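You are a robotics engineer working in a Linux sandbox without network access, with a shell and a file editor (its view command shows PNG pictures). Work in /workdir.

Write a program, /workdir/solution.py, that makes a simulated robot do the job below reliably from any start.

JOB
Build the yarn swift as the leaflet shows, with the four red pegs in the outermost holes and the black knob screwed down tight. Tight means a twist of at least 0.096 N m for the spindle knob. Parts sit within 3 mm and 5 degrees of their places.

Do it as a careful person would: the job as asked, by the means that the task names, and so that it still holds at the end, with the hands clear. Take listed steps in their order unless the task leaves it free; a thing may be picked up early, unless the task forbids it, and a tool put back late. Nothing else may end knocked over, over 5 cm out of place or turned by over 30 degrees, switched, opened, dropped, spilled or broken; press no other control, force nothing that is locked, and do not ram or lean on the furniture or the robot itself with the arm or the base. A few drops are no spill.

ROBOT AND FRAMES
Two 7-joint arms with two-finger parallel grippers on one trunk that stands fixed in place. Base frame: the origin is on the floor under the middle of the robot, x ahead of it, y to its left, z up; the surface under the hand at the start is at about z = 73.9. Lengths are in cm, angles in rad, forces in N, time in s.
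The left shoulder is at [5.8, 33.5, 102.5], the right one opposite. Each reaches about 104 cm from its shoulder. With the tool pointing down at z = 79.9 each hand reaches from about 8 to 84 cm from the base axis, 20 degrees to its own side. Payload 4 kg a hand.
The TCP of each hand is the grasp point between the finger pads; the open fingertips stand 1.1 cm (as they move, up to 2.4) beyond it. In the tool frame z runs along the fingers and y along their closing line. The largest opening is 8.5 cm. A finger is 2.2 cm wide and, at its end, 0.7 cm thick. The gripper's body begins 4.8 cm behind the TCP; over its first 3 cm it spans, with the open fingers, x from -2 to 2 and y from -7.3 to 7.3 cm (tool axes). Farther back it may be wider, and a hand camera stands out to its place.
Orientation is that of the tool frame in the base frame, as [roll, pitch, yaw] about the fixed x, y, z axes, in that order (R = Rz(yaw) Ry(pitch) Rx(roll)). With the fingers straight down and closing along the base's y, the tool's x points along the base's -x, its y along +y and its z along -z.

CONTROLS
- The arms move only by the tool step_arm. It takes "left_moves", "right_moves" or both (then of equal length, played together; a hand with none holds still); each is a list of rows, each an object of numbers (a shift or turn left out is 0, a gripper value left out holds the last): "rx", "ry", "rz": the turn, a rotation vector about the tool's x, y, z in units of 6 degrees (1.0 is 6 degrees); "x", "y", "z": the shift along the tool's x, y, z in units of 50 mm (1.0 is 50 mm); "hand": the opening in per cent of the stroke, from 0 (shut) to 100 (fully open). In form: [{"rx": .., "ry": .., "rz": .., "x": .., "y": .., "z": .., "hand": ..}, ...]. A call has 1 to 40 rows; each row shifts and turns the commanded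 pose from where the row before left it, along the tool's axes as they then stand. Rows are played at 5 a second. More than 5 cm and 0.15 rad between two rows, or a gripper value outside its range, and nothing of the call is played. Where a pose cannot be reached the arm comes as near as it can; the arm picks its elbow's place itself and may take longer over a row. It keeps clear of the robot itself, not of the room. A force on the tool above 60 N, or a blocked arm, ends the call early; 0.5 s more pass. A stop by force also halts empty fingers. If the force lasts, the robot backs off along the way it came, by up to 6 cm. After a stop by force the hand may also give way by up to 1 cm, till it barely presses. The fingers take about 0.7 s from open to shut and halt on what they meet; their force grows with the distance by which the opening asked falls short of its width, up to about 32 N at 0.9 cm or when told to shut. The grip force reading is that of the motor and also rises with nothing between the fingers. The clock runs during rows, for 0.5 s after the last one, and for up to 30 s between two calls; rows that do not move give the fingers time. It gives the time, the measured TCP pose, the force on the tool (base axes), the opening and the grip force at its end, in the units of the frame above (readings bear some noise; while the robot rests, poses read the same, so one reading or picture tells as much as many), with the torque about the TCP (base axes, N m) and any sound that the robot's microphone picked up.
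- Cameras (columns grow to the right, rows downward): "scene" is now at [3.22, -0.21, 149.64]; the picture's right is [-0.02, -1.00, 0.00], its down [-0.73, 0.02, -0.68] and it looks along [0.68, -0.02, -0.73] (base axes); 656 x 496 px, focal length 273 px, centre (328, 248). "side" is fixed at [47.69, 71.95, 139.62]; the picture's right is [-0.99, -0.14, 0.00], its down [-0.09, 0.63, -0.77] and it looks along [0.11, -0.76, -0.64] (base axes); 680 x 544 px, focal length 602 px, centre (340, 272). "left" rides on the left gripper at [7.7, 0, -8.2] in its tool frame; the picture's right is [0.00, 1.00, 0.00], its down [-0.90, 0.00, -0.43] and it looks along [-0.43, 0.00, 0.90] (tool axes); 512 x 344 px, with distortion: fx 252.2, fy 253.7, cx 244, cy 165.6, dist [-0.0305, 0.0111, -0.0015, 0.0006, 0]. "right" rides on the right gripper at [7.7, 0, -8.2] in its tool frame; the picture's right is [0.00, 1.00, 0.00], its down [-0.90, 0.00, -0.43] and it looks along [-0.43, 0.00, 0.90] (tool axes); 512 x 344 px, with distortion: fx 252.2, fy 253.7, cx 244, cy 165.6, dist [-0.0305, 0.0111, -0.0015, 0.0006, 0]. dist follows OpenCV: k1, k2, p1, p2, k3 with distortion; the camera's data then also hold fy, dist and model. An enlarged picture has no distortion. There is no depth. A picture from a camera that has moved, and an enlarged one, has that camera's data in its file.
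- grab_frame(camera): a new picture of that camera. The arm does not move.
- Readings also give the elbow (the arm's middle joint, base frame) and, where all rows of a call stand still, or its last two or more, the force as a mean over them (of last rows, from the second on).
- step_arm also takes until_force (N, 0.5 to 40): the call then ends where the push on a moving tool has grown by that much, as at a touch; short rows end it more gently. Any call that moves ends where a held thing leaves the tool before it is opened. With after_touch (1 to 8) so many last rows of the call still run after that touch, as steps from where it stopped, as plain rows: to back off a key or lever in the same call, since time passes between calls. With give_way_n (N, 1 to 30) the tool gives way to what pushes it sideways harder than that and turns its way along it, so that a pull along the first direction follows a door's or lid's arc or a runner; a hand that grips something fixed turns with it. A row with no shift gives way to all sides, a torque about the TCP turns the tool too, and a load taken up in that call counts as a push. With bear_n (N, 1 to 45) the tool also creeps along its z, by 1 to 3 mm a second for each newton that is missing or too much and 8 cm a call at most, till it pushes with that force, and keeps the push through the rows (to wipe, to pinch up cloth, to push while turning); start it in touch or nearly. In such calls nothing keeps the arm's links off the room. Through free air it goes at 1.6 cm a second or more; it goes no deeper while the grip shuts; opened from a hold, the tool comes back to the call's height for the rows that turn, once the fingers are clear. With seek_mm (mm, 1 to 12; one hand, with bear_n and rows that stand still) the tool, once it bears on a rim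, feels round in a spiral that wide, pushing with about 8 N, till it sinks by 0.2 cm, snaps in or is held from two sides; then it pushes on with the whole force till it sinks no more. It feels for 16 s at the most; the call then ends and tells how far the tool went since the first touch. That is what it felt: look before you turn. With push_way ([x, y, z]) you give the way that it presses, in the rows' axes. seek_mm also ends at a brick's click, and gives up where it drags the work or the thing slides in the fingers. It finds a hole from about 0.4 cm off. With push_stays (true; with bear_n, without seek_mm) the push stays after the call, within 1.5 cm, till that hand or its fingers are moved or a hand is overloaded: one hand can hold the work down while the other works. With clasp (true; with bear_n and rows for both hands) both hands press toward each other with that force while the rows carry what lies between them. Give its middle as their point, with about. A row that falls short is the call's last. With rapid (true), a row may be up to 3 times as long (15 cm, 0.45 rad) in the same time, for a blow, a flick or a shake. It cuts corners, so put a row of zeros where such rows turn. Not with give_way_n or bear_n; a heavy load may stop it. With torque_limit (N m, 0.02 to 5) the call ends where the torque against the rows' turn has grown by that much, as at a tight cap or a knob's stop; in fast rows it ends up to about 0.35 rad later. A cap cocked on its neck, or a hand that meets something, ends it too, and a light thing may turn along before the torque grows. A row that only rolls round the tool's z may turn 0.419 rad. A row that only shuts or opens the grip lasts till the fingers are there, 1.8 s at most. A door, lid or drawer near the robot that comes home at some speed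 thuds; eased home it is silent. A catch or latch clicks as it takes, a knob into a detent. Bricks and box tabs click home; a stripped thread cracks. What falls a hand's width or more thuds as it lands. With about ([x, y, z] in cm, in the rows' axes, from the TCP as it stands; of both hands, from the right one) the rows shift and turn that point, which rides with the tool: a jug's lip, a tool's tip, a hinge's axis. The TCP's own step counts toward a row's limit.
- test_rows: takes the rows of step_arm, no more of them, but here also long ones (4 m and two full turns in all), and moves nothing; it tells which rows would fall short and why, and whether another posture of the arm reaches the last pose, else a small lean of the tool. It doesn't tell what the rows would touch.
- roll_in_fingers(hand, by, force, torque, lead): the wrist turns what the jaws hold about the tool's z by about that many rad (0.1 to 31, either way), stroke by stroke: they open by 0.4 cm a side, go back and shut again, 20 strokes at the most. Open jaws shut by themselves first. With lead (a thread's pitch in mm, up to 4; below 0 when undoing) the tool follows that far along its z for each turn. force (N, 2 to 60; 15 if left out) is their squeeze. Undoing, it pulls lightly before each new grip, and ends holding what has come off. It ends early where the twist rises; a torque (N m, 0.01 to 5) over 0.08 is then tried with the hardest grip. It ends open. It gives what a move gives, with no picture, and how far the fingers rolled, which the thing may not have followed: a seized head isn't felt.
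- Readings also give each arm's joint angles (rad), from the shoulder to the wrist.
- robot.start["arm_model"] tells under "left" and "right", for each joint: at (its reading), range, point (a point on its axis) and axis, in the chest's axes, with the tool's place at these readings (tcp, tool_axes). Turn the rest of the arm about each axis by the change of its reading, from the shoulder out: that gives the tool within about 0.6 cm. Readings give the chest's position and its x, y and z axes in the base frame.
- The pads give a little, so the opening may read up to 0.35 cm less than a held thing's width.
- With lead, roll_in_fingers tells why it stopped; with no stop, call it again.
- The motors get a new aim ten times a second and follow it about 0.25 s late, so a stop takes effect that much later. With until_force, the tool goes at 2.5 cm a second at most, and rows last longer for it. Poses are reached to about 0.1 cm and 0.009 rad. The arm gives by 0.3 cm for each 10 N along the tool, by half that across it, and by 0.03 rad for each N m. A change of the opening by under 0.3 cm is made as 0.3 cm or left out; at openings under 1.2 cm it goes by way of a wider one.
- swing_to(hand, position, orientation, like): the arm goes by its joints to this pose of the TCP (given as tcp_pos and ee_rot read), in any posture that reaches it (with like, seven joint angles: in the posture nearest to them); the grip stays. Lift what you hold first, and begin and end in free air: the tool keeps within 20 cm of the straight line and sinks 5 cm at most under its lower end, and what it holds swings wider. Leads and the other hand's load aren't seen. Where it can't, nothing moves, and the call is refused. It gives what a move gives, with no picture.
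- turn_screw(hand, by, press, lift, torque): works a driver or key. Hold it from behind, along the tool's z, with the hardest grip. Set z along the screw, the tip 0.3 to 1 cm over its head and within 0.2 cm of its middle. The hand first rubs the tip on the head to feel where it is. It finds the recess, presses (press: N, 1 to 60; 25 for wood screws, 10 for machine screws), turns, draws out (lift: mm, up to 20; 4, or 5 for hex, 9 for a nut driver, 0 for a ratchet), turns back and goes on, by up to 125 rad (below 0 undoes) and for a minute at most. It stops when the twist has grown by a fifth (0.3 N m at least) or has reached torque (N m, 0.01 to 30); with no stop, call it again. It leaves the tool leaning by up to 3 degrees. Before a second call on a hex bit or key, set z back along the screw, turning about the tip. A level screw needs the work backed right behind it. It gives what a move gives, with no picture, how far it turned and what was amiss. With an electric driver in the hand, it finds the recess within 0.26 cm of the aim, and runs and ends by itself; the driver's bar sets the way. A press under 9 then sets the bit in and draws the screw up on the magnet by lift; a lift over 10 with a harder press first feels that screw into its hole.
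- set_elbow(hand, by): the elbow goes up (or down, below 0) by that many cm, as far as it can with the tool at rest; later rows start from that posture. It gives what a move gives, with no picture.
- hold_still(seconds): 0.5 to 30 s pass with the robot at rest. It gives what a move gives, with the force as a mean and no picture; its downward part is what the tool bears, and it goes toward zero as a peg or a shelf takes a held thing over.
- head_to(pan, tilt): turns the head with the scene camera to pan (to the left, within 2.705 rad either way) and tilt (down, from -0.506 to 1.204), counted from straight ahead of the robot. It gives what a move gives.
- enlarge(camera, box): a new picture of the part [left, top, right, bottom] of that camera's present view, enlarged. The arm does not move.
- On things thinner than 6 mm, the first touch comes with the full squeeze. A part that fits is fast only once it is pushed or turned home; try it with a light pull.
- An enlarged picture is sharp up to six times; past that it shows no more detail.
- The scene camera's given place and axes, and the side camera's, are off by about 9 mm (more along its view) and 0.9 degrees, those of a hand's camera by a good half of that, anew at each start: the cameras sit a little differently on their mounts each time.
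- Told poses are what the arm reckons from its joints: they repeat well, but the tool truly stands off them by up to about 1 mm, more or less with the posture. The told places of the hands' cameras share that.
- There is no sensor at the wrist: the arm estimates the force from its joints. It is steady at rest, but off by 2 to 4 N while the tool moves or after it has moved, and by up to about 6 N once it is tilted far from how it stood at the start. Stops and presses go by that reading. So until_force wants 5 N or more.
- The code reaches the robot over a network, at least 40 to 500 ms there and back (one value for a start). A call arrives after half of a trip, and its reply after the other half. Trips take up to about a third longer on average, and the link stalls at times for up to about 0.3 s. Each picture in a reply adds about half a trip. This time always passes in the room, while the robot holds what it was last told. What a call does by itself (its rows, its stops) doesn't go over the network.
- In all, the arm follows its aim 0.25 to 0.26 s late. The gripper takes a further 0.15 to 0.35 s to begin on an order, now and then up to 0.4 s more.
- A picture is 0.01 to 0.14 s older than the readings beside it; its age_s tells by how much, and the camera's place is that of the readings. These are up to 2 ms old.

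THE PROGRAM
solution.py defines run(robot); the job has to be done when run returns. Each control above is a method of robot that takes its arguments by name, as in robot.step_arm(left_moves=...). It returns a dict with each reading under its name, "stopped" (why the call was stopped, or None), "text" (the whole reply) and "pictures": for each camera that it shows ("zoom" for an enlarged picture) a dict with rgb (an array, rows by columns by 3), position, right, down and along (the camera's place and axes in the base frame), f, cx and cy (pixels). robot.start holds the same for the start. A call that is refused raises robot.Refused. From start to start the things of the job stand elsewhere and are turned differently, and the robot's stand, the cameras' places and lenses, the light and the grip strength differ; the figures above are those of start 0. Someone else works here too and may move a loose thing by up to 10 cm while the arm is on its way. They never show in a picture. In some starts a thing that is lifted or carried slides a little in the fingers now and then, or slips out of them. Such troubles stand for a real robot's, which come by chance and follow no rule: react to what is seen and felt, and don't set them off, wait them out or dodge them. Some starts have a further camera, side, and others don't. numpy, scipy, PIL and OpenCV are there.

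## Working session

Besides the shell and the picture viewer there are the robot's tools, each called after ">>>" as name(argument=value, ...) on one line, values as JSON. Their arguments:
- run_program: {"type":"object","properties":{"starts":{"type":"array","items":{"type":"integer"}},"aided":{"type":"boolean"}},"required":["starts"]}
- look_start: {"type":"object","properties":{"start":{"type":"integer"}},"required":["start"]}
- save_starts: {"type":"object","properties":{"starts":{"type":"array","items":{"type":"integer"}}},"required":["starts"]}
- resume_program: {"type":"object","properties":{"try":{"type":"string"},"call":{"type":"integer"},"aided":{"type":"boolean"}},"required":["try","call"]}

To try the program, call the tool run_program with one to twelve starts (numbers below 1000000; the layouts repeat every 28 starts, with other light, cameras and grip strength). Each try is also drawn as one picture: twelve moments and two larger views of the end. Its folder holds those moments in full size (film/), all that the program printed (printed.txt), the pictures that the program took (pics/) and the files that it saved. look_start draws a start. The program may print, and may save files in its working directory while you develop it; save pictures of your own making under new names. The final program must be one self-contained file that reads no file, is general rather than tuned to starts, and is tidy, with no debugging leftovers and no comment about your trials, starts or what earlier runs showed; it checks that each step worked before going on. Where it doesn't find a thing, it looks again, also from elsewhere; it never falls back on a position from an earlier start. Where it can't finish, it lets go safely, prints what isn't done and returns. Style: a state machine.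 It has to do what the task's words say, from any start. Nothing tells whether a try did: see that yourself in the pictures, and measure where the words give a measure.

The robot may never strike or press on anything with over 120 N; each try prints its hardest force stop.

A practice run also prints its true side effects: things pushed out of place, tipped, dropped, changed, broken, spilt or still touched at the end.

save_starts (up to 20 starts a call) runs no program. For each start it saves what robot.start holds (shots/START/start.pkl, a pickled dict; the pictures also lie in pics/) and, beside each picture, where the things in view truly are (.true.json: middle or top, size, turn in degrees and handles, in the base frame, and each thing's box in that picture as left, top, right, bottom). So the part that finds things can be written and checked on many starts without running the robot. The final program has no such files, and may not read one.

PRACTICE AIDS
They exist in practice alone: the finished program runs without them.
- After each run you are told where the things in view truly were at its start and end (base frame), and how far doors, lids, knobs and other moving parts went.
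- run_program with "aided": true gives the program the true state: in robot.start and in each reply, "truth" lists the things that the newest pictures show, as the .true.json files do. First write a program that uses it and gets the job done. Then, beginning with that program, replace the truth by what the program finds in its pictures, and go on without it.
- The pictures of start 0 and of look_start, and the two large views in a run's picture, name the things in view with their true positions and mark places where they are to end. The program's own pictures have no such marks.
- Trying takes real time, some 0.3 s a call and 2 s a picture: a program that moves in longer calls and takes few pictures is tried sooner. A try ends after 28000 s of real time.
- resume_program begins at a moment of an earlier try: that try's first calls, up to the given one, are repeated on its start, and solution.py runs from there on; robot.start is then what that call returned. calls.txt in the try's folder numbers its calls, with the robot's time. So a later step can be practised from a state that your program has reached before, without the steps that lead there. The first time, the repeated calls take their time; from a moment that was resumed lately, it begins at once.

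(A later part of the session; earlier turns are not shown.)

```bash
cd /workdir && cat src/f_arm.py src/g_plan.py src/h_scene.py
```

```text
# ---------------------------------------------------------------- the arms

class Stance(NamedTuple):
    """A pose of the tool; unless it is banked, its fingers close along a level line."""
    place: np.ndarray
    heading: float
    lean: float
    bank: float = 0.0

    @classmethod
    def of(cls, tool, near_heading):
        return cls(tool[:3, 3], nearest(bearing(-tool[:3, 0]), near_heading), -np.arcsin(tool[2, 0]),
                   np.arctan2(-tool[2, 1], -tool[2, 2]))

    @property
    def tool(self):
        return pose(self.place, tool_axes(self.heading, self.lean) @ turn(AHEAD * self.bank))

    def shifted(self, by):
        return self._replace(place=self.place + by)

    def advanced(self, by):
        return self.shifted(self.tool[:3, 2] * by)

    def at_least(self, height):
        return self.shifted(UP * max(0, height - self.place[2]))

    def way_to(self, goal, step, swing):
        turned = length(np.subtract(goal[1:], self[1:]))
        count = int(max(length(goal.place - self.place) / step, turned / swing)) + 1
        return [Stance(*(a + (b - a) * k / count for a, b in zip(self, goal))) for k in range(1, count + 1)]


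def row(shift=np.zeros(3), spin=np.zeros(3)):
    return dict(zip(("x", "y", "z", "rx", "ry", "rz"), np.r_[shift / 5, spin / (6 * DEG)].tolist()))


class Arm:
    """One arm with its camera; `load` is the part that it holds, posed in the tool's frame."""
    UPPER_ARM, FOREARM, HAND = 42.1, 31.45, 31.0
    REACH, ROLL, LEAST_BEND, MOST_BEND = 71.0, 130 * DEG, 15 * DEG, 110 * DEG
    FINEST_SHIFT, FINEST_TILT = 0.075, 0.4 * DEG  # poses are reached only to about a millimetre and half a degree

    def __init__(self, robot, side):
        self.robot, self.side, self.sign = robot, side, 1 if side == "left" else -1
        self.shoulder = np.array([6.0, 33.3 * self.sign, 102.5])
        self.rest = Stance(np.array([30.0, 55.0 * self.sign, 105.0]), np.pi + self.sign * 20 * DEG, 0.0)
        self.camera, self.mount, self.load = Camera(robot, side), None, None
        self.tilt_error = None  # the turn by which the camera misjudges the held peg, if that is known
        self.read(robot.start)

    def read(self, reply):
        place, angles, self.opening, joints = (np.array(reply[f"{self.side}_{name}"], float)
                                               for name in ("tcp_pos", "ee_rot", "width", "joint angles"))
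        tool = pose(place, Rotation.from_euler("xyz", angles).as_matrix())
        flipped = abs(joints[4]) > np.pi / 2
        self.twisted = flipped or abs(joints[2]) > 2
        self.stance = Stance.of(tool, self.inward(place) - self.sign * joints[6] * (not flipped))
        self.mount = seen_from(tool, self.camera.told) if self.mount is None else self.mount
        self.camera.told = tool @ self.mount
        self.camera.hidden_by = [Fingers(tool, self.opening)]
        return reply

    @property
    def tool(self):
        """The tool's pose by the last reading or, more finely, by the last picture of the hand's camera."""
        return self.camera.told @ np.linalg.inv(self.mount)

    @property
    def held(self):
        return self.load.at(self.tool @ self.load.pose)

    @held.setter
    def held(self, part):
        self.load = part.at(seen_from(self.tool, part.pose))

    def span(self, point):
        return length((point - self.shoulder)[..., :2])

    def inward(self, point):
        """The heading at which the wrist's roll is in the middle of its range."""
        return bearing(point - self.shoulder) + np.pi

    def standing(self, place, heading, lean):
        return Stance(place, nearest(heading, self.inward(place)), lean)

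    def wrist(self, stance):
        """The wrist's place, from the shoulder."""
        return stance.place - self.HAND * stance.tool[:3, 2] - self.shoulder

    def stretch(self, stance):
        return length(self.wrist(stance))

    def bend(self, stance):
        """By how much the hand points lower than the forearm, with the elbow up."""
        wrist, stretch, fingers = self.wrist(stance), self.stretch(stance), stance.tool[:3, 2]
        cosine = (stretch ** 2 + self.FOREARM ** 2 - self.UPPER_ARM ** 2) / (2 * stretch * self.FOREARM)
        return np.arcsin(wrist[2] / stretch) + np.arcsin(np.clip(cosine, -1, 1)) + tipping(-fingers, bearing(wrist))

    def raised(self, stance, height):
        """The stance at this height at least, leaning back on the way up as far as the arm needs."""
        high = stance.at_least(height)
        leans = np.linspace(stance.lean, stance.lean - 2 * DEG * (high.place[2] - stance.place[2]), 8)
        return next((option for option in (high._replace(lean=lean) for lean in leans)
                     if self.bend(option) < self.MOST_BEND and self.stretch(option) < self.REACH), high)

    def reaches(self, stance, rise=8.0):
        """Whether a stance is in easy reach; the limits are wider for a load, which never sits quite as planned."""
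        slack = 1.02 if self.load else 1
        return (abs(stance.heading - self.inward(stance.place)) < self.ROLL * slack
                and self.stretch(stance) > 28 / slack and self.stretch(stance.shifted(UP * rise)) < self.REACH * slack)

    def rows(self, stances, step, swing):
        rows, tool = [], self.tool
        for start, end in zip((self.stance, *stances), stances):
            for stance in start.way_to(end, step, swing):
                change, tool = seen_from(tool, stance.tool), stance.tool
                rows.append(row(change[:3, 3], turn_vector(change[:3, :3])))
        return rows

    def can_pass(self, *stances):
        reply = self.robot.test_rows(**{f"{self.side}_moves": self.rows(stances, 12, 0.5)[:40]})
        return "every row is in reach" in reply["text"]

    def step(self, rows, **options):
        return self.read(self.robot.step_arm(**{f"{self.side}_moves": rows}, **options))["stopped"]

    def play(self, rows, touch=None):
        """Plays the rows and comes to rest; with `touch` (N), returns True where it stopped at a contact."""
        rows = rows + [row()] * 3
        for first in range(0, len(rows), 40):
            stopped = self.step(rows[first:first + 40], **({"until_force": touch} if touch else {}))
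            self.check_load()
            if stopped and touch:
                return True
            if stopped:
                raise Setback(f"the {self.side} arm was stopped: {stopped}")
        return False

    def move(self, *stances, step=3.0, touch=None):
        touched = self.play(self.rows(stances, step, 0.13), touch)
        if not touched and length(self.stance.place - stances[-1].place) > 1.2:
            raise Setback(f"the {self.side} arm fell short")

    def retire(self, height):
        """Goes up and to rest, with its joints in their usual posture."""
        self.play(self.rows([self.raised(self.stance, height)], 3.0, 0.13))
        direct = self.can_pass(self.rest)
        if direct:
            self.move(self.rest, step=4.0)
        if self.twisted or not direct:
            self.untwist()
            self.move(self.rest, step=4.0)

    def untwist(self):
        """Straightens the wrist, so that the joints can swing back while the hand hardly moves."""
        straight = Stance(self.shoulder + (45, 0, 14), np.pi, -65 * DEG)
        self.play(self.rows([self.stance._replace(place=straight.place), straight], 4.0, 0.13))
        self.read(self.robot.swing_to(hand=self.side, position=straight.place.tolist(), like=[0, 0, 0, 2, 0, 0, 0],
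                                      orientation=Rotation.from_matrix(straight.tool[:3, :3]).as_euler("xyz").tolist()))

    def nudge(self, shift=np.zeros(3), spin=np.zeros(3)):
        """A small step that leaves the rest of the commanded pose just as it is."""
        self.play([row(shift @ self.tool[:3, :3], spin @ self.tool[:3, :3])])

    def align(self, axis, shift=np.zeros(3)):
        """A small step that also tilts the load about its lower end, if it is out of line with the axis."""
        spin = np.cross(self.held.axis, axis)
        spin *= length(spin) > self.FINEST_TILT
        self.nudge(shift + np.cross(spin, self.tool[:3, 3] - self.held.place), spin)

    def trim(self, aside):
        """Moves the load's lower end sideways, a peg's the last bit by a slight tilt; False if it is there."""
        if length(aside) > self.FINEST_SHIFT:
            self.nudge(aside)
        elif length(aside) > 0.03 and self.load.kind == "peg":
            self.nudge(spin=np.cross(aside, UP) / (self.tool[2, 3] - self.held.place[2]))
        else:
            return False
        return True

    def grip(self, *openings):
        if abs(self.opening - openings[-1]) > 0.3:
            self.step([{"hand": 100 * opening / WIDE_OPEN} for opening in openings])

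    def take(self, part):
        self.grip(0)
        self.held, self.tilt_error = part.gripped(self.tool), None

    def release(self):
        """Opens the fingers a little, so that the load settles between them, and then as far as it needs."""
        wide, self.load = opening_for(self.load) - 0.4, None
        self.grip(*[min(self.opening + 0.2, wide)] * 6, wide)

    def note_load(self, seen, least_tilt):
        """Takes the load to sit as it was seen, but keeps a peg's tilt unless that seems to differ by this much."""
        spin = np.cross(seen.axis, self.held.axis)
        slight = seen.kind == "peg" and length(spin) < least_tilt
        self.held = seen.moved(spin=turn(spin * slight), about=seen.world(UP * TENON))

    def holds(self):
        width = BAR_HEIGHT if abs(self.load.axis[1]) > 0.7 else GRIPS[self.load.kind][1]
        return abs(self.opening - width * self.load.scale) < 0.5

    def check_load(self):
        if self.load and not self.holds():
            raise Setback(f"the {self.load.kind} is not in the hand")

    def wait(self, seconds):
        self.read(self.robot.hold_still(seconds=seconds))


# ---------------------------------------------------------------- planning

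LEANS = np.array([0, -8, -15, -22, -28, -34]) * DEG
WIDE_LEANS = np.arange(-60, 41, 5) * DEG  # for a part that has fallen over


def may_lean(lean):
    return WIDE_LEANS[0] - 3 * DEG < lean < WIDE_LEANS[-1] + 3 * DEG


def opening_for(part):
    return GRIPS[part.kind][1] * part.scale + 1.5


class Planner:
    """Chooses how an arm takes a part and how it sets it down, among obstacles."""

    def __init__(self, obstacles, part, slide=0.0):
        self.obstacles, self.part, self.slide = obstacles, part, slide
        self.hand = gripper_skin(opening_for(part))

    def strain(self, arm, stance, coming_from):
        """The cost of a stance; infinite where it is out of reach or the open hand has no room."""
        if not (may_lean(stance.lean) and arm.reaches(stance)):
            return np.inf
        room = self.obstacles.room(carried(stance.tool, self.hand))
        easy_lean = -15 * DEG if self.part.kind == "peg" else 0
        return np.inf if room < (-0.1 if arm.load else 0.05) else (
            ((stance.lean - easy_lean) / (20 * DEG)) ** 2 + 3 * max(0, 1.2 - room) ** 2
            + ((stance.heading - arm.inward(stance.place)) / (90 * DEG)) ** 2
            + 0.5 * min(abs(stance.heading - coming_from), 0.5) + 2 * (arm.bend(stance) < arm.LEAST_BEND))

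    def grasp(self, arm, heading, lean, goal):
        """The stance that takes the part with the fingertips clear of the ground here and at the goal."""
        part, axes = self.part, tool_axes(heading, lean)
        height, width, bite = np.array(GRIPS[part.kind]) * part.scale
        if isinstance(part, Bar):  # an overturned one leaves the usual grip to the hand that takes it over
            side = np.sign(part.pose[:3, 0] @ level(heading)) * (-1 if part.overturned else 1)
            point = carried(part.pose, (side * (BAR_GRIP + self.slide), 0, height))
        else:
            point = carried(part.pose, (0, 0, height + self.slide))
        pads = point + np.outer((-0.5, 0.5), axes[:, 1]) * opening_for(part)
        depth = point[2] - max(part.shape[:, 2].min(), *self.obstacles.tray.floor(pads)) - 0.2
        last_lean = lean + part.tipped(heading) * goal.upright
        if depth < 0.1 + 0.45 * abs(np.sin(2 * lean)) or not may_lean(last_lean):
            return None
        bite = min(bite, (depth - PAD * abs(np.sin(lean))) / np.cos(lean))
        if goal.upright:
            bite = min(bite, (height - 0.2 - PAD * abs(np.sin(last_lean))) / np.cos(last_lean))
        return arm.standing(point + axes[:, 2] * (bite - fingertip(width)), heading, lean)

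    @staticmethod
    def placing(arm, load, goal, heading):
        """The stance near this heading in which the load comes to stand as the goal does."""
        def held(lean):
            return load.at(pose(axes=tool_axes(heading, lean)) @ load.pose)

        lean = nearest(held(0).tipped(heading) - goal.tipped(heading), 0)
        if isinstance(load, Bar):
            heading += nearest(goal.heading - held(lean).heading, 0, np.pi)
            return arm.standing(goal.middle - tool_axes(heading, lean) @ load.middle, heading, lean)
        return arm.standing(goal.place - tool_axes(heading, lean) @ load.place, heading, lean)

    def placings(self, arm, load, goal, coming_from):
        """The possible placings with their costs, the best first."""
        stances = (self.placing(arm, load, goal, heading) for heading in goal.headings())
        costs = ((self.strain(arm, stance, coming_from), stance) for stance in stances)
        return cheapest(entry for entry in costs if entry[0] < np.inf)

    def transfers(self, arms, goal):
        """The possible ways to bring the part to the goal, as (cost, arm, grasp, placing), the best first."""
        found = []
        for arm, lean in itertools.product(arms, LEANS if self.part.axis[2] > 0.9 else WIDE_LEANS):
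            grasps = filter(None, (self.grasp(arm, heading, lean, goal) for heading in self.part.headings()))
            costs = [(self.strain(arm, grasp, arm.stance.heading), grasp) for grasp in grasps]
            for cost, grasp in cheapest(costs)[:2]:
                if cost < np.inf:
                    load = self.part.at(seen_from(grasp.tool, self.part.pose))
                    cost += 0.5 * (length(arm.stance.place - grasp.place) > 20)
                    cost += 3 * (arm.sign * load.axis[1] < -0.7)  # a bar's holes had best face the other hand
                    found += [(cost + more, arm, grasp, placing)
                              for more, placing in self.placings(arm, load, goal, grasp.heading)[:1]]
        return cheapest(found)


def lookouts(arm, point, across, tray, things):
    """Stances from which the arm's camera sees a point from low down, best at right angles to `across`."""
    lean, slope = 25 * DEG, 0.32
    obstacles, hand, sights = Obstacles(tray, things), gripper_skin(WIDE_OPEN), point + ring(1.5, 1.0, 12)
    found = []
    for heading, distance in itertools.product(np.arange(36) * 10 * DEG, range(36, 72, 7)):
        eye = point + distance * (slope * UP - level(heading))
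        stance = arm.standing(eye - tool_axes(heading, lean) @ arm.mount[:3, 3], heading, lean)
        on_own_side = arm.sign * (eye - point)[1] > 8
        if on_own_side and arm.reaches(stance, 0) and obstacles.room(carried(stance.tool, hand)) > 3.5:
            hidden = np.any([thing.hides(eye, sights) for thing in things], axis=0).mean()
            found.append((4 * np.cos(heading - across) ** 2 + distance / 20 + 10 * hidden, stance))
    return [stance for _, stance in cheapest(found)]


def free_spots(obstacles, radius, cell):
    """Places on the mat with this much room round them."""
    spots = obstacles.tray.grid(-radius, cell).reshape(-1, 3)
    return spots[obstacles.beside(spots).min(1) > radius]


def best_cross(arms, tray, spot, scale, things):
    """The cost and heading of the best way for the pale arm to lie on a spindle at this spot."""
    loose = [thing for thing in things if thing.kind not in ("foot", "collar", "pale")]
    beside_pale = Obstacles(tray, loose).beside
    beside_dark = Obstacles(tray, [thing for thing in loose if thing.kind != "dark"]).beside
    pegs = np.array([thing.place for thing in things if thing.kind == "peg"])
    pegger = min(arms, key=lambda arm: arm.span(pegs).sum())
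    costs = {}
    for heading in np.arange(0, np.pi, 5 * DEG):
        ways = level(heading), level(heading + np.pi / 2)
        ends = np.array([[spot - way * scale * BAR_LENGTH / 2, spot + way * scale * BAR_LENGTH / 2] for way in ways])
        gaps = np.array([beside(line(*pair, 1.0)).min() for beside, pair in zip((beside_pale, beside_dark), ends)])
        holes = spot + (ends.reshape(4, 3) - spot) * 2 * HOLE_PLACES[-1] / BAR_LENGTH
        costs[heading] = (25 * np.sum(np.maximum(0, 5.5 - gaps) ** 2) + 1000 * (gaps.min() < 2.2)
                          + np.sum(np.maximum(0, pegger.span(holes) - 72) ** 2)
                          + np.sum(np.maximum(0, -tray.margin(holes)) ** 2))
    return min(zip(costs.values(), costs))


def best_spot(arms, tray, foot, things):
    """Where the foot should stand, so that every part can be brought there and the knob screwed from above."""
    def cost(spot):
        if min(arm.span(spot) for arm in arms) > 67:
            return np.inf
        spans = [min(max(arm.span(spot), arm.span(thing.place)) for arm in arms)
                 for thing in things if thing.kind in ("collar", "knob", "dark")]
        moving = length((spot - foot.place)[:2])
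        return (best_cross(arms, tray, spot, foot.scale, things)[0] + np.sum(np.maximum(0, np.array(spans) - 72) ** 2)
                + (moving > 0) * (250 + 5 * moving))

    spots = free_spots(Obstacles(tray, things), FOOT_RADIUS * foot.scale + 1.2, 1.5)
    return min([foot.place] * bool(foot.upright) + list(spots), key=cost, default=foot.place)


# ---------------------------------------------------------------- the swift

class Seat(NamedTuple):
    """Where a part goes: on which part, where in that part's frame, and how far in from the first touch."""
    base: str
    place: tuple
    depth: float

    def mouth(self, base):
        return base.world(self.place + UP * self.depth)


def on_spindle(height, recess=0.0):
    return Seat("foot", (0, 0, height), SPINDLE_TOP - recess - height)


def in_hole(bar, side):
    return Seat(bar, (side * HOLE_PLACES[-1], 0, BAR_HEIGHT - TENON), TENON)


SEATS = {  # in the leaflet's order
    "collar": on_spindle(FOOT_HEIGHT),
    "pale": on_spindle(FOOT_HEIGHT + COLLAR_HEIGHT),
    "dark": on_spindle(FOOT_HEIGHT + COLLAR_HEIGHT, BAR_HEIGHT / 2),
    "knob": on_spindle(SPINDLE_TOP - 0.5),
    "peg 1": in_hole("dark", -1), "peg 2": in_hole("dark", 1),
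    "peg 3": in_hole("pale", -1), "peg 4": in_hole("pale", 1),
}
THREAD_PITCH, THREAD_LENGTH = 0.125, 0.78


def kind_of(name):
    return name.split()[0]


class Scene:
    """What is known of the kit: where the loose parts were last seen, and what is put together."""

    def __init__(self, tray, scale=1.0, bars=()):
        self.tray, self.scale = tray, scale
        self.loose = {bar.kind: Bar(bar.kind, bar.pose, scale) for bar in bars}
        self.seated, self.tight, self.cross_heading = [], False, 0.0
        self.dark_tip = 0.0  # a single peg may weigh its end of the dark arm down
        self.block = None
        self.doubted = []  # places at which a close look found nothing

    def missing(self):
        return [name for name in ("foot", *self.waiting()) if name not in self.loose]

    def waiting(self):
        return [name for name in SEATS if name not in self.seated]

    def forget(self, name):
        self.loose.pop(name, None)
        self.seated = [other for other in self.seated if other != name]

    def note_seated(self, name):
        self.forget(name)
        self.seated.append(name)

    def note_block(self):
        """Places the block by the pegs that stand in it, and forgets any that seemed to lie inside it."""
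        places = [part.place for part in self.loose.values() if part.kind == "peg" and part.upright]
        if len(places) > 2 and not self.block:
            places = carried(np.linalg.inv(self.tray.pose), places) * (1, 1, 0)
            self.block = Block("block", self.tray.pose @ pose((places.min(0) + places.max(0)) / 2), self.scale)
            self.loose = {name: part for name, part in self.loose.items() if not self.buries(part)}

    def note_tray(self, tray):
        """Follows the tray, with all that is on it, if it has been shifted."""
        shift, turned = tray.pose @ np.linalg.inv(self.tray.pose), tray.heading - self.tray.heading
        seen_whole = length(tray.half - self.tray.half) < 0.7
        if seen_whole and length(tray.centre - self.tray.centre) + abs(turned) * TRAY_HALF[1] > 1:
            self.block = self.block and self.block.at(shift @ self.block.pose)
            self.loose = {name: part.at(shift @ part.pose) for name, part in self.loose.items()}
            self.tray, self.cross_heading = tray, self.cross_heading + turned

    def buries(self, part):
        solid = [thing for thing in self.things(part.kind) if thing.kind in ("block", "foot")]
        return Obstacles(self.tray, solid).ground(part.middle[None], -0.4)[0] > part.middle[2] + 0.1

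    def doubt(self, part, eye):
        """How much speaks against a thing that seems to be seen like this."""
        looked_in_vain = any(length((part.middle - place)[:2]) < 3 for place in self.doubted)
        seen_twice = any(length(np.cross(part.middle - eye, other.middle - eye)) < 1.2 * length(part.middle - eye)
                         for other in self.things() if other.kind == part.kind)
        return (0.06 * (not part.upright) + 0.01 * max(0, -self.tray.margin(part.middle)) + 0.12 * looked_in_vain
                + 0.5 * seen_twice + 0.25 * self.buries(part))

    def part(self, name):
        return self.on_seat(name) if name in self.seated else self.loose[name]

    def on_seat(self, name):
        seat, axes = SEATS[name], turn(UP * self.cross_heading)
        base = self.part(seat.base)
        place = base.world(seat.place - UP * THREAD_LENGTH * (name == "knob" and self.tight))
        if name == "dark":
            axes = axes @ turn(UP * np.pi / 2) @ turn([0, self.dark_tip, 0])
        return new_part(kind_of(name), pose(place, base.pose[:3, :3] if isinstance(base, Bar) else axes), self.scale)

    def goal(self, name):
        """A part as it is to be held on its seat: level, even if that is tipped."""
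        part = self.on_seat(name)
        return part.at(pose(part.place, turn(UP * bearing(part.pose[:3, 0]))))

    def after(self, turned=0.0, **moved):
        """The scene as it will be once the cross is turned or loose parts are moved."""
        twin = copy.copy(self)
        twin.cross_heading, twin.loose = self.cross_heading + turned, {**self.loose, **moved}
        return twin

    def with_cross(self, hub, heading):
        """The scene with the pale arm lying this way and, if that is elsewhere, the swift standing under this hub."""
        foot = self.loose["foot"]
        shift = (hub - foot.place) * (1, 1, 0)
        return self.after(nearest(heading - self.cross_heading, 0, np.pi),
                          foot=foot.moved(shift * (length(shift) > 0.5)))

    def things(self, *but):
        names = [*self.loose, *(self.seated if "foot" in self.loose else ())]
        return [self.part(name) for name in names if name not in but] + [self.block] * bool(self.block)

    def obstacles(self, *but):
        strays = (self.tray.behind(part.middle) + 4 for part in self.loose.values())
        return Obstacles(self.tray, self.things(*but), max([BEHIND_TRAY, *strays]))

    def spots(self, name, near):
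        """The part as it might rest on free places of the mat, the nearest places first."""
        part, obstacles = new_part(kind_of(name), pose(), self.scale), self.obstacles(name)
        headings = {"peg": (0, 45, 90, 135), "pale": (90, 82, 98), "dark": (90, 82, 98)}.get(part.kind, (0,))
        count = 1 if part.kind in ("foot", "pale", "dark") else None
        ways = [way for heading in headings for way in attitudes(part.kind, self.tray.heading + heading * DEG)[:count]]
        ways = list({axes.tobytes(): (axes, height) for axes, height in ways}.values())
        places = free_spots(obstacles, *((2.5, 1.5) if isinstance(part, Bar) else (4.5, 3.0)))
        for place, (axes, height) in itertools.product(sorted(places, key=lambda place: length(place - near)), ways):
            spot = part.at(pose(place + (UP * height - axes[:, 2] * part.height / 2) * self.scale, axes))
            if obstacles.beside(spot.shape).min() > 1 and self.tray.margin(spot.shape).min() > 0.5:
                yield spot
```

```bash
cd /workdir && sed -n 1,320p src/k_job.py
```

```text
# ---------------------------------------------------------------- the job

MAT_HEIGHT = 74.5  # a first guess, until the hand cameras have measured it
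KNOB_TORQUES = (0.15, 0.15, 0.15, 0.15, 0.11)  # N m for each bout of turning; less at last, if the foot turns along
HEADROOM = 19  # at this height over the mat a hand is clear of all parts
MOST_ENTRIES, MOST_STEPS, MOST_SETBACKS = 7, 40, 25


class State(enum.Enum):
    CALIBRATE, SURVEY, CHOOSE, FETCH, LINE_UP, INSERT, SEAT, VERIFY, TIGHTEN, END = range(10)
    DETOUR, PUSH, TURN_OVER, SET_DOWN, RECOVER = range(10, 15)


class Builder:
    """The state machine: each state is the method of its name, which returns the next state."""

    def __init__(self, robot):
        self.robot, self.head = robot, Camera(robot, "scene")
        self.arms = [Arm(robot, "left"), Arm(robot, "right")]
        self.scene, self.calibrated = Scene(None), False
        self.arm, self.name = self.arms[0], "foot"  # the hand at work and its part
        self.spot = None  # that part's goal on the mat, if it is not to go on its seat yet
        self.unchecked, self.checked = set(), set()  # seats that need a close look, and that have just had one
        self.fetches, self.entries = 0, 0  # tries at bringing that part, and at getting it into its seat
        self.watcher, self.steps, self.setbacks = None, 0, 0

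    def run(self):
        state = State.CALIBRATE
        while state is not State.END and self.setbacks <= MOST_SETBACKS and self.steps <= MOST_STEPS:
            try:
                state = getattr(self, state.name.lower())()
            except (Setback, self.robot.Refused) as trouble:
                print(f"{state.name.lower()}: {trouble}")
                state, self.setbacks = State.RECOVER, self.setbacks + 1
        self.stand_down()
        undone = [f"seating the {name}" for name in self.scene.waiting()]
        undone += [] if self.scene.tight else ["tightening the knob"]
        print("Not done: " + ", ".join(undone) if undone else "The yarn swift is built.")

    # ------------------------------------------------------------ states

    def calibrate(self):
        """Measures the cameras' errors, the kit's scale and the mat's height on the two arms of the kit."""
        self.rest()
        self.robot.head_to(pan=(0.0, 0.15, -0.15)[self.setbacks % 3], tilt=(0.85, 0.65)[self.setbacks % 2])
        self.head.error = np.eye(4)
        whole = self.head.look()
        self.scene = Scene(Tray(whole, MAT_HEIGHT))
        rough = [bar.at(pose(whole.on_plane(whole.project(bar.place), MAT_HEIGHT), turn(UP * bar.heading)))
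                 for bar in self.bars_from_afar(whole)]
        bars = [self.calibrate_arm(arm, bar) for arm, bar in zip(self.arms, rough)]
        scale, height = np.mean([(bar.scale, bar.place[2]) for bar in bars], axis=0)
        self.scene.scale = scale
        self.rest()
        whole = self.head.look()
        calibrate_head(whole, self.bars_from_afar(whole), bars)
        self.scene, self.calibrated = Scene(Tray(whole, height), scale, bars), True
        return State.SURVEY

    def survey(self):
        """With the hands clear, looks whether all is as it was left, and searches for what is missing."""
        self.rest()
        whole = self.head.look()
        with contextlib.suppress(Setback):  # a tray that is partly hidden is taken to be where it was
            self.scene.note_tray(Tray(whole, self.scene.tray.centre[2]))
        if "pale" in self.scene.seated:
            self.find_cross(whole)
        else:
            self.confirm("foot")
            self.look_for(["foot"], self.head, whole)
        scene, tray = self.scene, self.scene.tray
        for name in SEATS:
            if name not in self.unchecked | self.checked:
                self.confirm(name)
        if self.unchecked and "foot" in scene.loose:
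            self.arm, self.name, self.spot = self.arms[self.setbacks % 2], min(self.unchecked), None
            return State.VERIFY
        self.look_for(scene.missing(), self.head, whole)
        across, swing = tray.half[1] * level(tray.heading + np.pi / 2), (0, 50, -50, 100, -100)[self.setbacks % 5]
        for arm, side in itertools.product(self.arms, (0.15, 0.75)):
            if scene.missing() and self.aim(arm, tray.centre + arm.sign * side * across, swing * DEG, -25 * DEG, 38):
                self.look_for(scene.missing(), arm.camera, arm.camera.look())
        self.rest()
        if scene.missing():
            raise Setback("not found: " + ", ".join(scene.missing()))
        return State.CHOOSE

    def choose(self):
        """Settles the next step, in the leaflet's order."""
        scene, foot, self.spot = self.scene, self.scene.loose["foot"], None
        self.steps, self.checked = self.steps + 1, set()
        if not scene.seated:
            spot = best_spot(self.arms, scene.tray, foot, scene.things("foot"))
            if length(spot - foot.place) > 1 or not foot.upright:
                self.name, self.spot = "foot", foot.at(pose(spot))
                return State.FETCH
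        if "knob" in scene.seated and not scene.tight:
            self.name = "knob"
            return State.TIGHTEN
        if not scene.waiting():
            return State.END
        self.name = scene.waiting()[0]
        if self.name == "pale":
            scene.cross_heading = best_cross(self.arms, scene.tray, foot.place, scene.scale, scene.things())[1]
        if kind_of(self.name) == "peg":
            self.pair_peg_and_hole()
        return State.FETCH if self.route().way() else State.DETOUR

    def detour(self):
        """Looks closely at a part that no hand can take straight to its seat, and settles how to get it there."""
        part = self.scene.loose[self.name]
        self.arm = self.nearest_arm(part.middle)
        for swing, lean in ((0, -20), (60, -10), (-60, -10), (0, -40)):
            if (self.aim(self.arm, part.middle, swing * DEG, lean * DEG, 28)
                    and self.arm.camera.look().shows(part.shape, self.scene.things(self.name)).mean() > 0.5):
                self.sight()
                break
        self.rest()
        if self.route().way():
            return State.FETCH
        self.spot = self.route().stopover()
        return State.FETCH if self.spot else State.PUSH

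    def push(self):
        """Makes room round a part that no hand can take: turns the cross, or slides the part away."""
        push, self.arm, stances = self.route().push(self.steps)
        self.arm.grip(0)
        self.travel(self.arm, stances[0].shifted(UP * 4))
        self.reach_for(stances[0])
        self.scene = push.scenes[-1]
        self.arm.move(*stances, stances[-2], step=0.35, touch=12)
        self.travel(self.arm, self.arm.stance.shifted(UP * 7))
        return State.SURVEY

    def fetch(self):
        """Goes over the part, looks until it is seen to keep still, and takes it."""
        self.fetches, self.entries = self.fetches + 1, 0
        for _ in range(6):
            before = self.scene.loose[self.name]
            self.arm, grasp = self.best_grasp()
            self.arm.grip(opening_for(before))
            self.travel(self.arm, grasp.shifted(UP * 7))
            part = self.sight()
            turned = min(nearest(part.headings() - grasp.heading, 0), key=abs)
            if length(part.middle - before.middle) < 0.3 and abs(turned) < 0.2 and part.axis @ before.axis > 0.98:
                break
        else:
            raise Setback(f"the {self.name} does not keep still")
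        arm = self.arm
        place = part.middle + turn(UP * turned) @ (grasp.place - before.middle)
        self.reach_for(Stance(place, grasp.heading + turned, grasp.lean))
        if isinstance(part, Bar):  # a grip would not tell that an arm was moved along its length
            sure(fit(part, [arm.camera.look()], [0.2] * 3, [DEG] * 3, hidden_by=self.scene.things(self.name)))
        arm.take(part)
        self.scene.forget(self.name)
        arm.check_load()
        if part.kind == "peg" and part.upright:
            self.gauge_tilt()
        return State.TURN_OVER if part.overturned else State.SET_DOWN if self.spot else State.LINE_UP

    def turn_over(self):
        """Passes an overturned arm of the kit to the other hand, which takes it from another side."""
        giver, taker, self.spot = self.arm, self.free_arm(), None
        meeting = np.array([60.0, 0.0, self.scene.tray.centre[2] + HEADROOM])
        self.travel(giver, giver.stance.at_least(meeting[2] - 6))
        self.travel(giver, Stance(meeting, np.pi, giver.stance.lean))
        self.measure_load()
        along, bank = giver.held.pose[:3, 0], giver.sign * (45 if abs(giver.load.axis[1]) > 0.7 else 90) * DEG
        spin = turn(-AHEAD * bank) @ turn(np.cross(along, AHEAD * np.sign(along[0])))
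        giver.move(Stance.of(pose(meeting, spin @ giver.tool[:3, :3]), np.pi))
        grasp = Stance(giver.held.middle - AHEAD * BAR_GRIP, np.pi, 0.0, bank)
        grasp = grasp.advanced(GRIPS[self.name][2] - fingertip(BAR_WIDTH))
        taker.grip(opening_for(giver.load) + 1)
        taker.move(grasp.advanced(-14), step=4.0)
        taker.move(grasp, step=0.5, touch=12)
        taker.take(giver.held)
        self.arm, other = (taker, giver) if taker.holds() else (giver, taker)
        other.load = None
        other.grip(opening_for(self.arm.load))
        other.move(other.stance.advanced(-14))
        self.rest(but=self.arm)
        self.arm.move(Stance(meeting, np.pi - self.arm.sign * np.pi / 2, 0.0))
        view = self.head.look(self.arm.held.shape)
        self.arm.held = sure(settle(self.arm.held, [view], 0.3, self.arm.camera.hidden_by))
        if self.arm.held.overturned:
            raise Setback(f"the {self.name} arm is not yet right side up")
        return State.LINE_UP

    def set_down(self):
        """Carries the load to its spot on the mat and lets go."""
        self.travel(self.arm, self.best_placing())
        with contextlib.suppress(Setback):  # a load that is not seen clearly is set down as it was reckoned
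            self.measure_load()
        stance = self.best_placing()
        self.travel(self.arm, stance)
        self.arm.move(stance, step=0.3, touch=8)
        self.let_go()
        self.sight()
        self.fetches = 0
        return State.SURVEY

    def line_up(self):
        """Carries the load to its seat and, seen from above and from the side, holds it just over the mouth."""
        self.entries += 1
        if self.entries > MOST_ENTRIES:
            raise Setback(f"the {self.name} does not go in")
        arm, stance = self.arm, self.best_placing()
        over = stance.shifted(UP * (SEATS[self.name].depth + 1.2))
        self.travel(arm, self.clear_of_hole(over) if arm.load.kind == "peg" else over)
        self.watcher = watcher = self.post_watcher()
        watcher.agree_on(self.measure(watcher.base))
        for gap in (1.2, 0.35):
            goal = self.goal()
            stance = Planner.placing(arm, arm.load, goal.moved(watcher.mouth - goal.place), stance.heading)
            arm.move(stance.at_least(arm.stance.place[2]), stance.shifted(UP * gap), step=0.7)
            watcher.follow()
        if arm.load.kind == "peg":
            arm.align(watcher.axis)
            watcher.follow()
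        other_aim = 0.06 * level(self.entries * np.pi / 2) * (self.entries > 2)
        for _ in range(10):
            if arm.trim(watcher.aside + other_aim):
                watcher.follow()
        return State.INSERT

    def insert(self):
        """Lowers the load a millimetre at a time until it is seen to go in; from a rim it backs off."""
        watcher = self.watcher
        lowered, step = watcher.entered, 0.1
        while step > 0 or lowered > -0.3:
            self.arm.nudge(-UP * step)
            watcher.follow()
            lowered += step
            if watcher.entered > 0.3:
                return State.SEAT
            if watcher.pressed > 0.06 or lowered - watcher.entered > 0.3:
                step = -0.2
        return State.LINE_UP

    def seat(self):
        """Sets the load home and lets go."""
        depth = SEATS[self.name].depth * self.scene.scale
        if self.arm.load.kind != "peg":
            self.slide_down_spindle(depth)
        elif not self.sink_peg(depth):
            return State.LINE_UP
        self.unchecked.add(self.name)
        self.let_go()
        self.fetches = 0
        return State.VERIFY

    def verify(self):
        """Looks closely whether a part sits on its seat."""
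        scene, name, goal = self.scene, self.name, self.goal()
        height = self.post_watcher().height_of(goal)
        self.unchecked.remove(name)
        if height < np.inf:
            self.checked.add(name)
            scene.forget(name)
            scene.loose[name] = goal.moved(UP * height)
        elif goal.kind == "peg":
            scene.forget(name)
        if height > 0.25:
            raise Setback(f"the {name} is not seated")
        scene.note_seated(name)
        return State.SURVEY

    def tighten(self):
        """Screws the knob down until the twist rises, and looks whether it went down."""
        scene = self.scene
        self.arm = arm = self.nearest_arm(self.goal().place)

        def grasp():
            return self.planner(self.goal()).grasp(arm, arm.inward(self.goal().place), 0, self.goal())

        self.rest(but=arm)
        arm.grip(opening_for(self.goal()))
        self.travel(arm, grasp().shifted(UP * 5))
        scene.loose["foot"] = sure(settle(scene.loose["foot"], [arm.camera.look()], 0.4, scene.things("foot"), 0.1))
        self.reach_for(grasp())
        for torque in KNOB_TORQUES:
            stopped = arm.read(self.robot.roll_in_fingers(hand=arm.side, by=31, force=15, torque=torque,
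                                                          lead=10 * THREAD_PITCH))["stopped"]
            if stopped:
                break
        self.travel(arm, grasp().shifted(UP * 8))
        height = self.post_watcher().height_of(self.goal())
        if not height < 0.25:
            scene.forget("knob")
        if not (height < -THREAD_LENGTH / 2 and "twist" in (stopped or "")):
            raise Setback("the knob is not tight")
        scene.tight = True
        return State.SURVEY

    def recover(self):
        """After a setback: sets a load down, or notes its loss, and begins anew from what is seen."""
        arm = self.arm
        arm.wait(1.5)
        self.rest(but=arm)
        if arm.load and not self.spot:
            if arm.holds():
                self.spot = next(filter(self.placings, self.scene.spots(self.name, arm.held.place)), None)
                if self.spot:
                    return State.SET_DOWN
            elif length((arm.held.place - self.goal().place)[:2]) < 1.5:
                self.unchecked.add(self.name)
        if arm.load:
            self.put_down()
            if self.name not in self.unchecked:
                self.scene.forget(self.name)
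        return State.SURVEY if self.calibrated else State.CALIBRATE

    def stand_down(self):
        """Sets down whatever is still held and takes the hands clear."""
        try:
            if self.arm.load:
                self.put_down()
            self.rest()
```

```bash
cd /workdir && sed -n 321,610p src/k_job.py; cat dev/mc.py
```

```text
        except (Setback, self.robot.Refused) as trouble:
            print(f"The hands may not be clear: {trouble}")

    # ------------------------------------------------------------ choosing

    def goal(self):
        """The part at work, posed where it is to go."""
        return self.spot or self.scene.goal(self.name)

    def free_arm(self):
        return self.arms[self.arm is self.arms[0]]

    def nearest_arm(self, point):
        return min(self.arms, key=lambda arm: arm.span(point))

    def planner(self, part):
        return Planner(self.scene.obstacles(self.name), part)

    def route(self):
        return Route(self.arms, self.scene, self.name, self.spot)

    def placings(self, goal):
        return self.planner(goal).placings(self.arm, self.arm.load, goal, self.arm.stance.heading)

    def best_grasp(self):
        """The best way to take the part; another one each time once that has failed twice."""
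        way = self.route().way(skip=3 * max(0, self.fetches - 2) % 10)
        if not way:
            raise Setback(f"no hand can take the {self.name} where it is to go")
        self.rest(but=way[0])
        return way

    def best_placing(self):
        for _, stance in self.placings(self.goal())[:8]:
            if self.arm.can_pass(stance.shifted(UP * 6), stance):
                return stance
        raise Setback(f"the hand cannot set the {self.name} down")

    def clear_of_hole(self, over):
        """A stance beyond the hole, in which the peg does not hide it from the hand's camera."""
        arm, rim = self.arm, self.goal().world(ring(1.1, TENON, 12))
        for ahead in np.arange(1.5 + 6 * abs(over.lean), 14):
            stance = over.shifted(1.3 * UP + ahead * level(over.heading))
            if not arm.load.hides(arm.mount[:3, 3], carried(np.linalg.inv(stance.tool), rim)).any():
                break
        return stance

    def pair_peg_and_hole(self):
        """Takes the farther hole of an arm first, so that no peg is reached over, and the easiest peg for it."""
        scene, loose, waiting = self.scene, self.scene.loose, self.scene.waiting()
        arm = self.nearest_arm(loose[self.name].place)
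        holes = [name for name in waiting if SEATS[name].base == SEATS[self.name].base]
        self.name = max(holes, key=lambda name: arm.span(scene.on_seat(name).place))
        peg = min(waiting, key=lambda name: Route(self.arms, scene, name, self.goal()).cost())
        loose[self.name], loose[peg] = loose[peg], loose[self.name]

    # ------------------------------------------------------------ moving

    def travel(self, arm, goal):
        """Goes up, across and down, no higher than things on the way require; stays clear above the goal."""
        hand = np.vstack([gripper_skin(arm.opening)] + ([arm.load.shape] if arm.load else []))
        margin, obstacles = 1.2 if isinstance(arm.load, Turned) else 2.2, self.scene.obstacles()

        def clear_height(stance):
            rise = obstacles.rise(carried(stance.tool, hand), margin)
            return stance.place[2] + rise if rise else 0

        height = max(map(clear_height, [arm.stance, *arm.stance.way_to(goal, 1.5, 0.07)]))
        if arm.load and height > arm.stance.place[2]:
            arm.move(arm.stance.at_least(min(height, arm.stance.place[2] + 2)), step=0.15)
        legs = arm.raised(arm.stance, height), arm.raised(goal, height), goal.at_least(clear_height(goal))
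        for stance, touch in zip(legs, (None, None, 12 if arm.load else None)):
            if length(np.subtract(stance.tool, arm.tool)).max() > 0.1:
                arm.move(stance, step=2.5 if arm.load else 4.0, touch=touch)

    def reach_for(self, grasp):
        arm = self.arm
        arm.move(grasp.at_least(arm.stance.place[2] - 1), grasp, step=0.5, touch=12)
        if length(arm.stance.place - grasp.place) > 0.5:
            raise Setback(f"the hand met something above the {self.name}")

    def slide_down_spindle(self, depth):
        """Goes down, and a little to each side where the load catches on the end of the thread."""
        arm = self.arm
        home = arm.stance.shifted(UP * (self.watcher.entered - depth))
        for attempt in range(12):
            there = home.shifted(0.1 * level(attempt * 135 * DEG) * (attempt > 0))
            arm.move(there.at_least(arm.stance.place[2] - 0.1), there, step=0.5, touch=8 + attempt)
            if arm.stance.place[2] - home.place[2] < (0.12 if attempt < 3 else 0.3):
                return
        raise Setback(f"the {self.name} sticks on the spindle")

    def sink_peg(self, depth):
        """Lowers a peg in line with its hole till it just bears on the level arm; False if it does not get there."""
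        watcher = self.watcher
        for attempt in range(35):
            gap, pressed = depth - watcher.entered, watcher.pressed
            if pressed > -0.1 and gap < (0.1 + 0.008 * attempt if pressed > 0.04 else -0.1):
                self.arm.nudge(UP * 0.1 * (pressed > 0.06))
                return True
            if watcher.entered < 0.1:
                break
            step = -0.1 if pressed > 0.15 else 0.2 if gap - pressed > 0.25 else 0.1
            aside = watcher.aside * (pressed > 0.04 or length(watcher.aside) > 0.06) / 2
            self.arm.align(watcher.axis, aside - UP * step)
            watcher.follow()
        return False

    def put_down(self):
        """Lowers the load, if it is still there, onto whatever is under it, and lets go."""
        arm = self.arm
        if arm.holds():
            drop = (arm.held.shape[:, 2] - self.scene.obstacles().ground(arm.held.shape)).min()
            arm.play(arm.rows([arm.stance.shifted(-UP * max(drop, 0))], 0.5, 0.13), touch=8)
        self.let_go()

    def let_go(self):
        """Opens the fingers and rises off the part."""
        self.scene.loose[self.name] = self.arm.held
        self.arm.release()
        self.travel(self.arm, self.arm.stance.shifted(UP * 8))

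    def rest(self, but=None):
        mat = self.scene.tray.centre[2] if self.scene.tray else MAT_HEIGHT
        for arm in self.arms:
            if arm is not but and length(arm.stance.place - arm.rest.place) > 3:
                arm.retire(mat + HEADROOM)

    def aim(self, arm, point, swing, lean, distance):
        """Points the hand's camera at a point from well above all parts; False if the arm cannot."""
        heading, height = arm.inward(point) + swing, self.scene.tray.centre[2] + (HEADROOM if self.calibrated else 13)
        stances = (arm.standing(point - tool_axes(heading, lean) @ carried(arm.mount, UP * distance), heading, lean)
                   .at_least(height) for lean in np.arange(lean, 1, 2 * DEG))
        stance = next((stance for stance in stances if arm.bend(stance) > arm.LEAST_BEND), None)
        self.rest(but=arm)
        if not (stance and arm.reaches(stance, 0) and arm.can_pass(stance)):
            return False
        arm.move(stance, step=4.0)
        return True

    def post_watcher(self):
        """Sends the free hand to where it sees the seat from the side, across the line of the other's sight."""
        arm, seat, scene = self.arm, SEATS[self.name], self.scene
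        free, mouth = self.free_arm(), seat.mouth(scene.part(seat.base))
        stances = lookouts(free, mouth, arm.stance.heading, scene.tray, scene.things(self.name))
        stance = next(filter(free.can_pass, stances[:12]), None)
        if not stance:
            raise Setback(f"the {free.side} hand finds no place to watch from")
        free.grip(WIDE_OPEN)
        self.travel(free, stance)
        return Watcher(free.camera, arm, scene, self.name)

    # ------------------------------------------------------------ looking

    def bars_from_afar(self, whole):
        """The two bars as they fit the uncalibrated head's pictures, from left to right."""
        bars = []
        for kind in ("pale", "dark"):
            for middle, heading in patches(kind, whole, self.scene.tray, [], 3):
                bar = Bar(kind, pose(middle - UP * PATCHES[kind][2], turn(UP * heading)), self.scene.scale)
                view = self.head.look(bar.shape)
                bar = fit_whole_bar(bar, view, (0.7, 0.7, 2.5), view.frame[:3, :3])
                if bar.quality > SURE:
                    bars.append(bar)
                    break
            else:
                raise Setback(f"the {kind} arm is not in sight")
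        return sorted(bars, key=lambda bar: -bar.place[1])

    def calibrate_arm(self, arm, rough):
        """Looks at a bar from several sides, which gives the camera's error and the bar's place and scale."""
        arm.camera.error = np.eye(4)
        self.aim(arm, rough.middle, nearest(rough.heading + np.pi / 2 - arm.inward(rough.middle), 0, np.pi),
                 -20 * DEG, 38)
        view = arm.camera.look()
        first = sure(fit_whole_bar(rough, view, (0.8, 1.5, 1.3), rough.pose[:3, :3]))
        seen = [Edges(first, view, ()).match(0.06)]
        bar = first = first.at(pose(first.place, turn(UP * first.heading)))
        end = min(Bar.holes[[1, 4]], key=lambda hole: abs(arm.span(bar.world(hole)) - 45))
        for point, swing, lean in ((end, 0, -35), (end, -100, 0), (end, 0, 12), (end, 100, 0), (end * 0, 0, -15)):
            if self.aim(arm, bar.world(point), swing * DEG, lean * DEG, 23):
                view = arm.camera.look(around(bar.world(point), 5))
                sighting = fit(bar, [view], (0.8, 0.8, 1), np.array([0.7, 0.7, 1.5]) * DEG, about=bar.world(point))
                if sighting.quality > SURE:
                    seen.append(Edges(sighting, view, ()).match(0.06))
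                    bar = calibrate_hand(arm.camera, seen, first)
        if len(seen) < 5 or bar.quality < 0.7:
            raise Setback(f"the {arm.side} camera's views of the {bar.kind} arm do not agree")
        return bar

    def confirm(self, name):
        """Looks with the head whether a loose part is still there, or whether a peg stands in its hole."""
        scene = self.scene
        if name in scene.loose or kind_of(name) == "peg" and scene.tight:
            part, others = scene.loose.get(name) or scene.on_seat(name), scene.things(name)
            view = self.head.look(part.shape)
            seen = settle(part, [view], 0.5, others, 0.2 if name in scene.loose else 0.5)
            if seen.quality < SURE:
                if name in scene.seated:
                    self.unchecked.add(name)
                elif view.shows(part.shape, others).mean() > 0.4:
                    scene.forget(name)
            elif name not in scene.loose:
                scene.note_seated(name)
            elif length(seen.middle - part.middle) > 0.6:
                scene.loose[name] = scene.tray.surfaced(seen, view.eye)

    def find_cross(self, whole):
        """Looks with the head where the swift stands, how its arms have turned, and whether the dark one is tipped."""
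        hub = self.scene.part("pale").place

        def sighting(scene, name, shift, tilt):
            bar, view = scene.part(name), self.head.look(scene.part("pale").world(ring(BAR_LENGTH / 2, BAR_HEIGHT)))
            return fit(bar, [view], (shift, shift / 2, 0.25), np.array(tilt) * DEG, bar.pose[:3, :3],
                       hidden_by=scene.things(name))

        def guesses():
            yield hub, self.scene.cross_heading, 0.5
            for spot, heading in patches("pale", whole, self.scene.tray, [], 3):
                yield hub, heading, 0.5
                yield whole.on_plane(whole.project(spot), hub[2] + BAR_HEIGHT), heading, 2.0

        pale = sure(likeliest(sighting(self.scene.with_cross(place, heading), "pale", shift, (0.5, 1, 3))
                              for place, heading, shift in guesses()))
        self.scene = self.scene.with_cross(pale.place, pale.heading)
        if self.scene.tight:
            dark = sighting(self.scene, "dark", 0.4, (0.3, 2.5, 1))
            self.scene.dark_tip = -np.arcsin(dark.pose[2, 0]) if dark.quality > SURE else self.scene.dark_tip

    def look_for(self, names, camera, whole):
        scene = self.scene
        for name in names:
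            if name in scene.missing():
                part = search(camera, whole, kind_of(name), scene)
                scene.loose.update({name: part} if part else {})
        scene.note_block()

    def sight(self):
        """Measures the part at work from where the hand stands, and follows it if it was moved."""
        scene, camera = self.scene, self.arm.camera
        part = scene.loose.pop(self.name)
        views = [camera.look(), camera.look(part.close_up)]
        seen = settle(part, views, 0.6, scene.things(), 0.5)
        if seen.quality < SURE:
            seen = search(camera, views[0], part.kind, scene)
        if not seen:
            scene.doubted.append(part.middle)
            raise Setback(f"the {self.name} is not where it was")
        scene.loose[self.name] = scene.tray.surfaced(seen, views[0].eye)
        return scene.loose[self.name]

    def sight_load(self):
        """The load as the hand's own camera sees it, and the views."""
        arm, held = self.arm, self.arm.held
        views = [arm.camera.look(), arm.camera.look(held.world(held.focus))]
        tipped = 1 if held.kind in ("collar", "knob") else 4
        return sure(likeliest(fit(held, views, (0.25 * play, 0.1, 0.3 * play),
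                                  np.array([0.5, tipped * play, 0.7]) * DEG, arm.tool[:3, :3],
                                  arm.stance.place, self.scene.things()) for play in (1, 3))), views

    def gauge_tilt(self):
        """Just lifts a peg that stood plumb, and learns from it by how much the camera misjudges its tilt."""
        arm = self.arm
        arm.move(arm.stance.shifted(UP * 1.5), step=0.15)
        spin = np.cross(self.sight_load()[0].axis, arm.held.axis)
        arm.tilt_error = spin @ arm.tool[:3, :3] if length(spin) < CLEAR_TILT else None

    def measure_load(self):
        """Measures how the load sits in the fingers; returns the views."""
        arm, (seen, views) = self.arm, self.sight_load()
        if arm.tilt_error is not None:
            seen = seen.moved(spin=turn(arm.tool[:3, :3] @ arm.tilt_error), about=seen.world(UP * TENON))
        arm.note_load(seen, arm.FINEST_TILT)
        return views

    def measure(self, base):
        """Measures the load and, in the same pictures, the base that it is to go on; returns the base."""
        seat = SEATS[self.name]
        views = [*self.measure_load(), self.arm.camera.look(around(seat.mouth(base), 2))]
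        tilt = np.array([0.3, 0.3, 1]) * DEG * isinstance(base, Bar)
        return sure(fit(base, views, (0.4, 0.4, 0.15), tilt, about=seat.mouth(base),
                        hidden_by=[self.arm.held, *self.scene.things(seat.base)]))


def run(robot):
    Builder(robot).run()
"""mc.py KIND N: share of dropped parts for which there is a plan"""
exec(open('/workdir/dev/p1.py').read().split("if __name__")[0]); np.set_printoptions(precision=1,suppress=True)
import collections
def wrist(arm,st):
    R=st.tool[:3,:3];v=st.place-31*R[:,2]-arm.shoulder;d=length(v);u=v/d;up=UP-u*u[2];up/=length(up)
    a=(42.1**2-31.45**2+d*d)/2/d;h=np.sqrt(max(0,42.1**2-a*a));ft=((d-a)*u-h*up)/31.45@R
    return d,np.arccos(np.clip(ft[2],-1,1)),np.arctan2(ft[1],ft[0])
def ok(arm,st):
    d,q6,q7=wrist(arm,st); r=st.heading-arm.inward(st.place)
    return d<73 and q6<2.0 and (abs(r)<1.2 or abs(q7)<2.85 and np.sign(q7)==np.sign(r))
CALLS=[0]
def cp(arm,*sts): CALLS[0]+=1; return all(ok(arm,s) for s in sts)
Arm.can_pass=cp
def drop(B,rng):
    S=B.scene;p=S.loose[B.name];g=B.goal()
    low=Obstacles(S.tray,[t for t in S.things(B.name,*S.seated)])
    while True:
        at=p.place+rng.random()*(g.place-p.place)+rng.normal(size=3)*(6 if p.kind=='peg' else 4)
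        A=attitudes(p.kind,0); axes,h=A[1] if p.kind=='peg' else A[rng.choice([0,0,1,-1])]
        at[2]=min(S.tray.floor(at),S.tray.centre[2]); axes=turn(UP*rng.random()*7)@axes
        q=p.at(pose(at+(UP*h-axes[:,2]*p.height/2)*S.scale,axes)); m=S.tray.margin(q.shape)
        if low.beside(q.shape).min()>0 and (m.min()>0 or m.max()<-RIM_WIDTH and rng.random()<0.5) and m.min()>-12: return q
if sys.argv[0].endswith('mc.py'):
  kind=sys.argv[1]; rng=np.random.default_rng(1); T=collections.Counter()
  for it in range(*map(int,sys.argv[2].split(':'))):
    n=it%20; B=world(n); f=f'/workdir/dev/cache/{kind}{n}.pkl'
    if not os.path.exists(f): dry(B,None,kind); pickle.dump((B.scene,B.name),open(f,'wb'))
    B.scene,B.name=pickle.load(open(f,'rb')); S=B.scene; B.spot=None; rng=np.random.default_rng(it)
    if kind=='peg':
        for k in range(rng.integers(4)): S.forget(B.name); S.seated.append(B.name); B.choose()
    S.loose[B.name]=q=drop(B,rng); out=[]; t0=time.time(); CALLS[0]=0
    try:
        for _ in range(10):
            st=B.choose()
            if st is State.END or not B.name.startswith(kind) or st is State.TIGHTEN: break
            if st.name=='PUSH': P=B.route().push(len(out))[0]; out.append('turn' if P.name=='pale' else 'push'); B.scene=S=P.scenes[-1]; continue
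            if B.spot: S.loose[B.name]=B.spot; out.append('stop')
            else: S.forget(B.name); S.seated.append(B.name)
        else: out.append('LOOP')
    except Setback as x: out.append('FAIL'+'')
    T[' '.join(out)]+=1
    if 'v' in sys.argv or out and out[-1][0] in 'FL':
        d=q.middle-S.loose['foot'].place
        print(it,n,out,'at',q.middle[:2],'hub',(d@turn(UP*S.cross_heading))[:2],'axis',(q.axis@turn(UP*S.cross_heading)),'margin %.1f'%S.tray.margin(q.shape).min(),'%.1fs'%(time.time()-t0),CALLS,flush=True)
  print(T)
```

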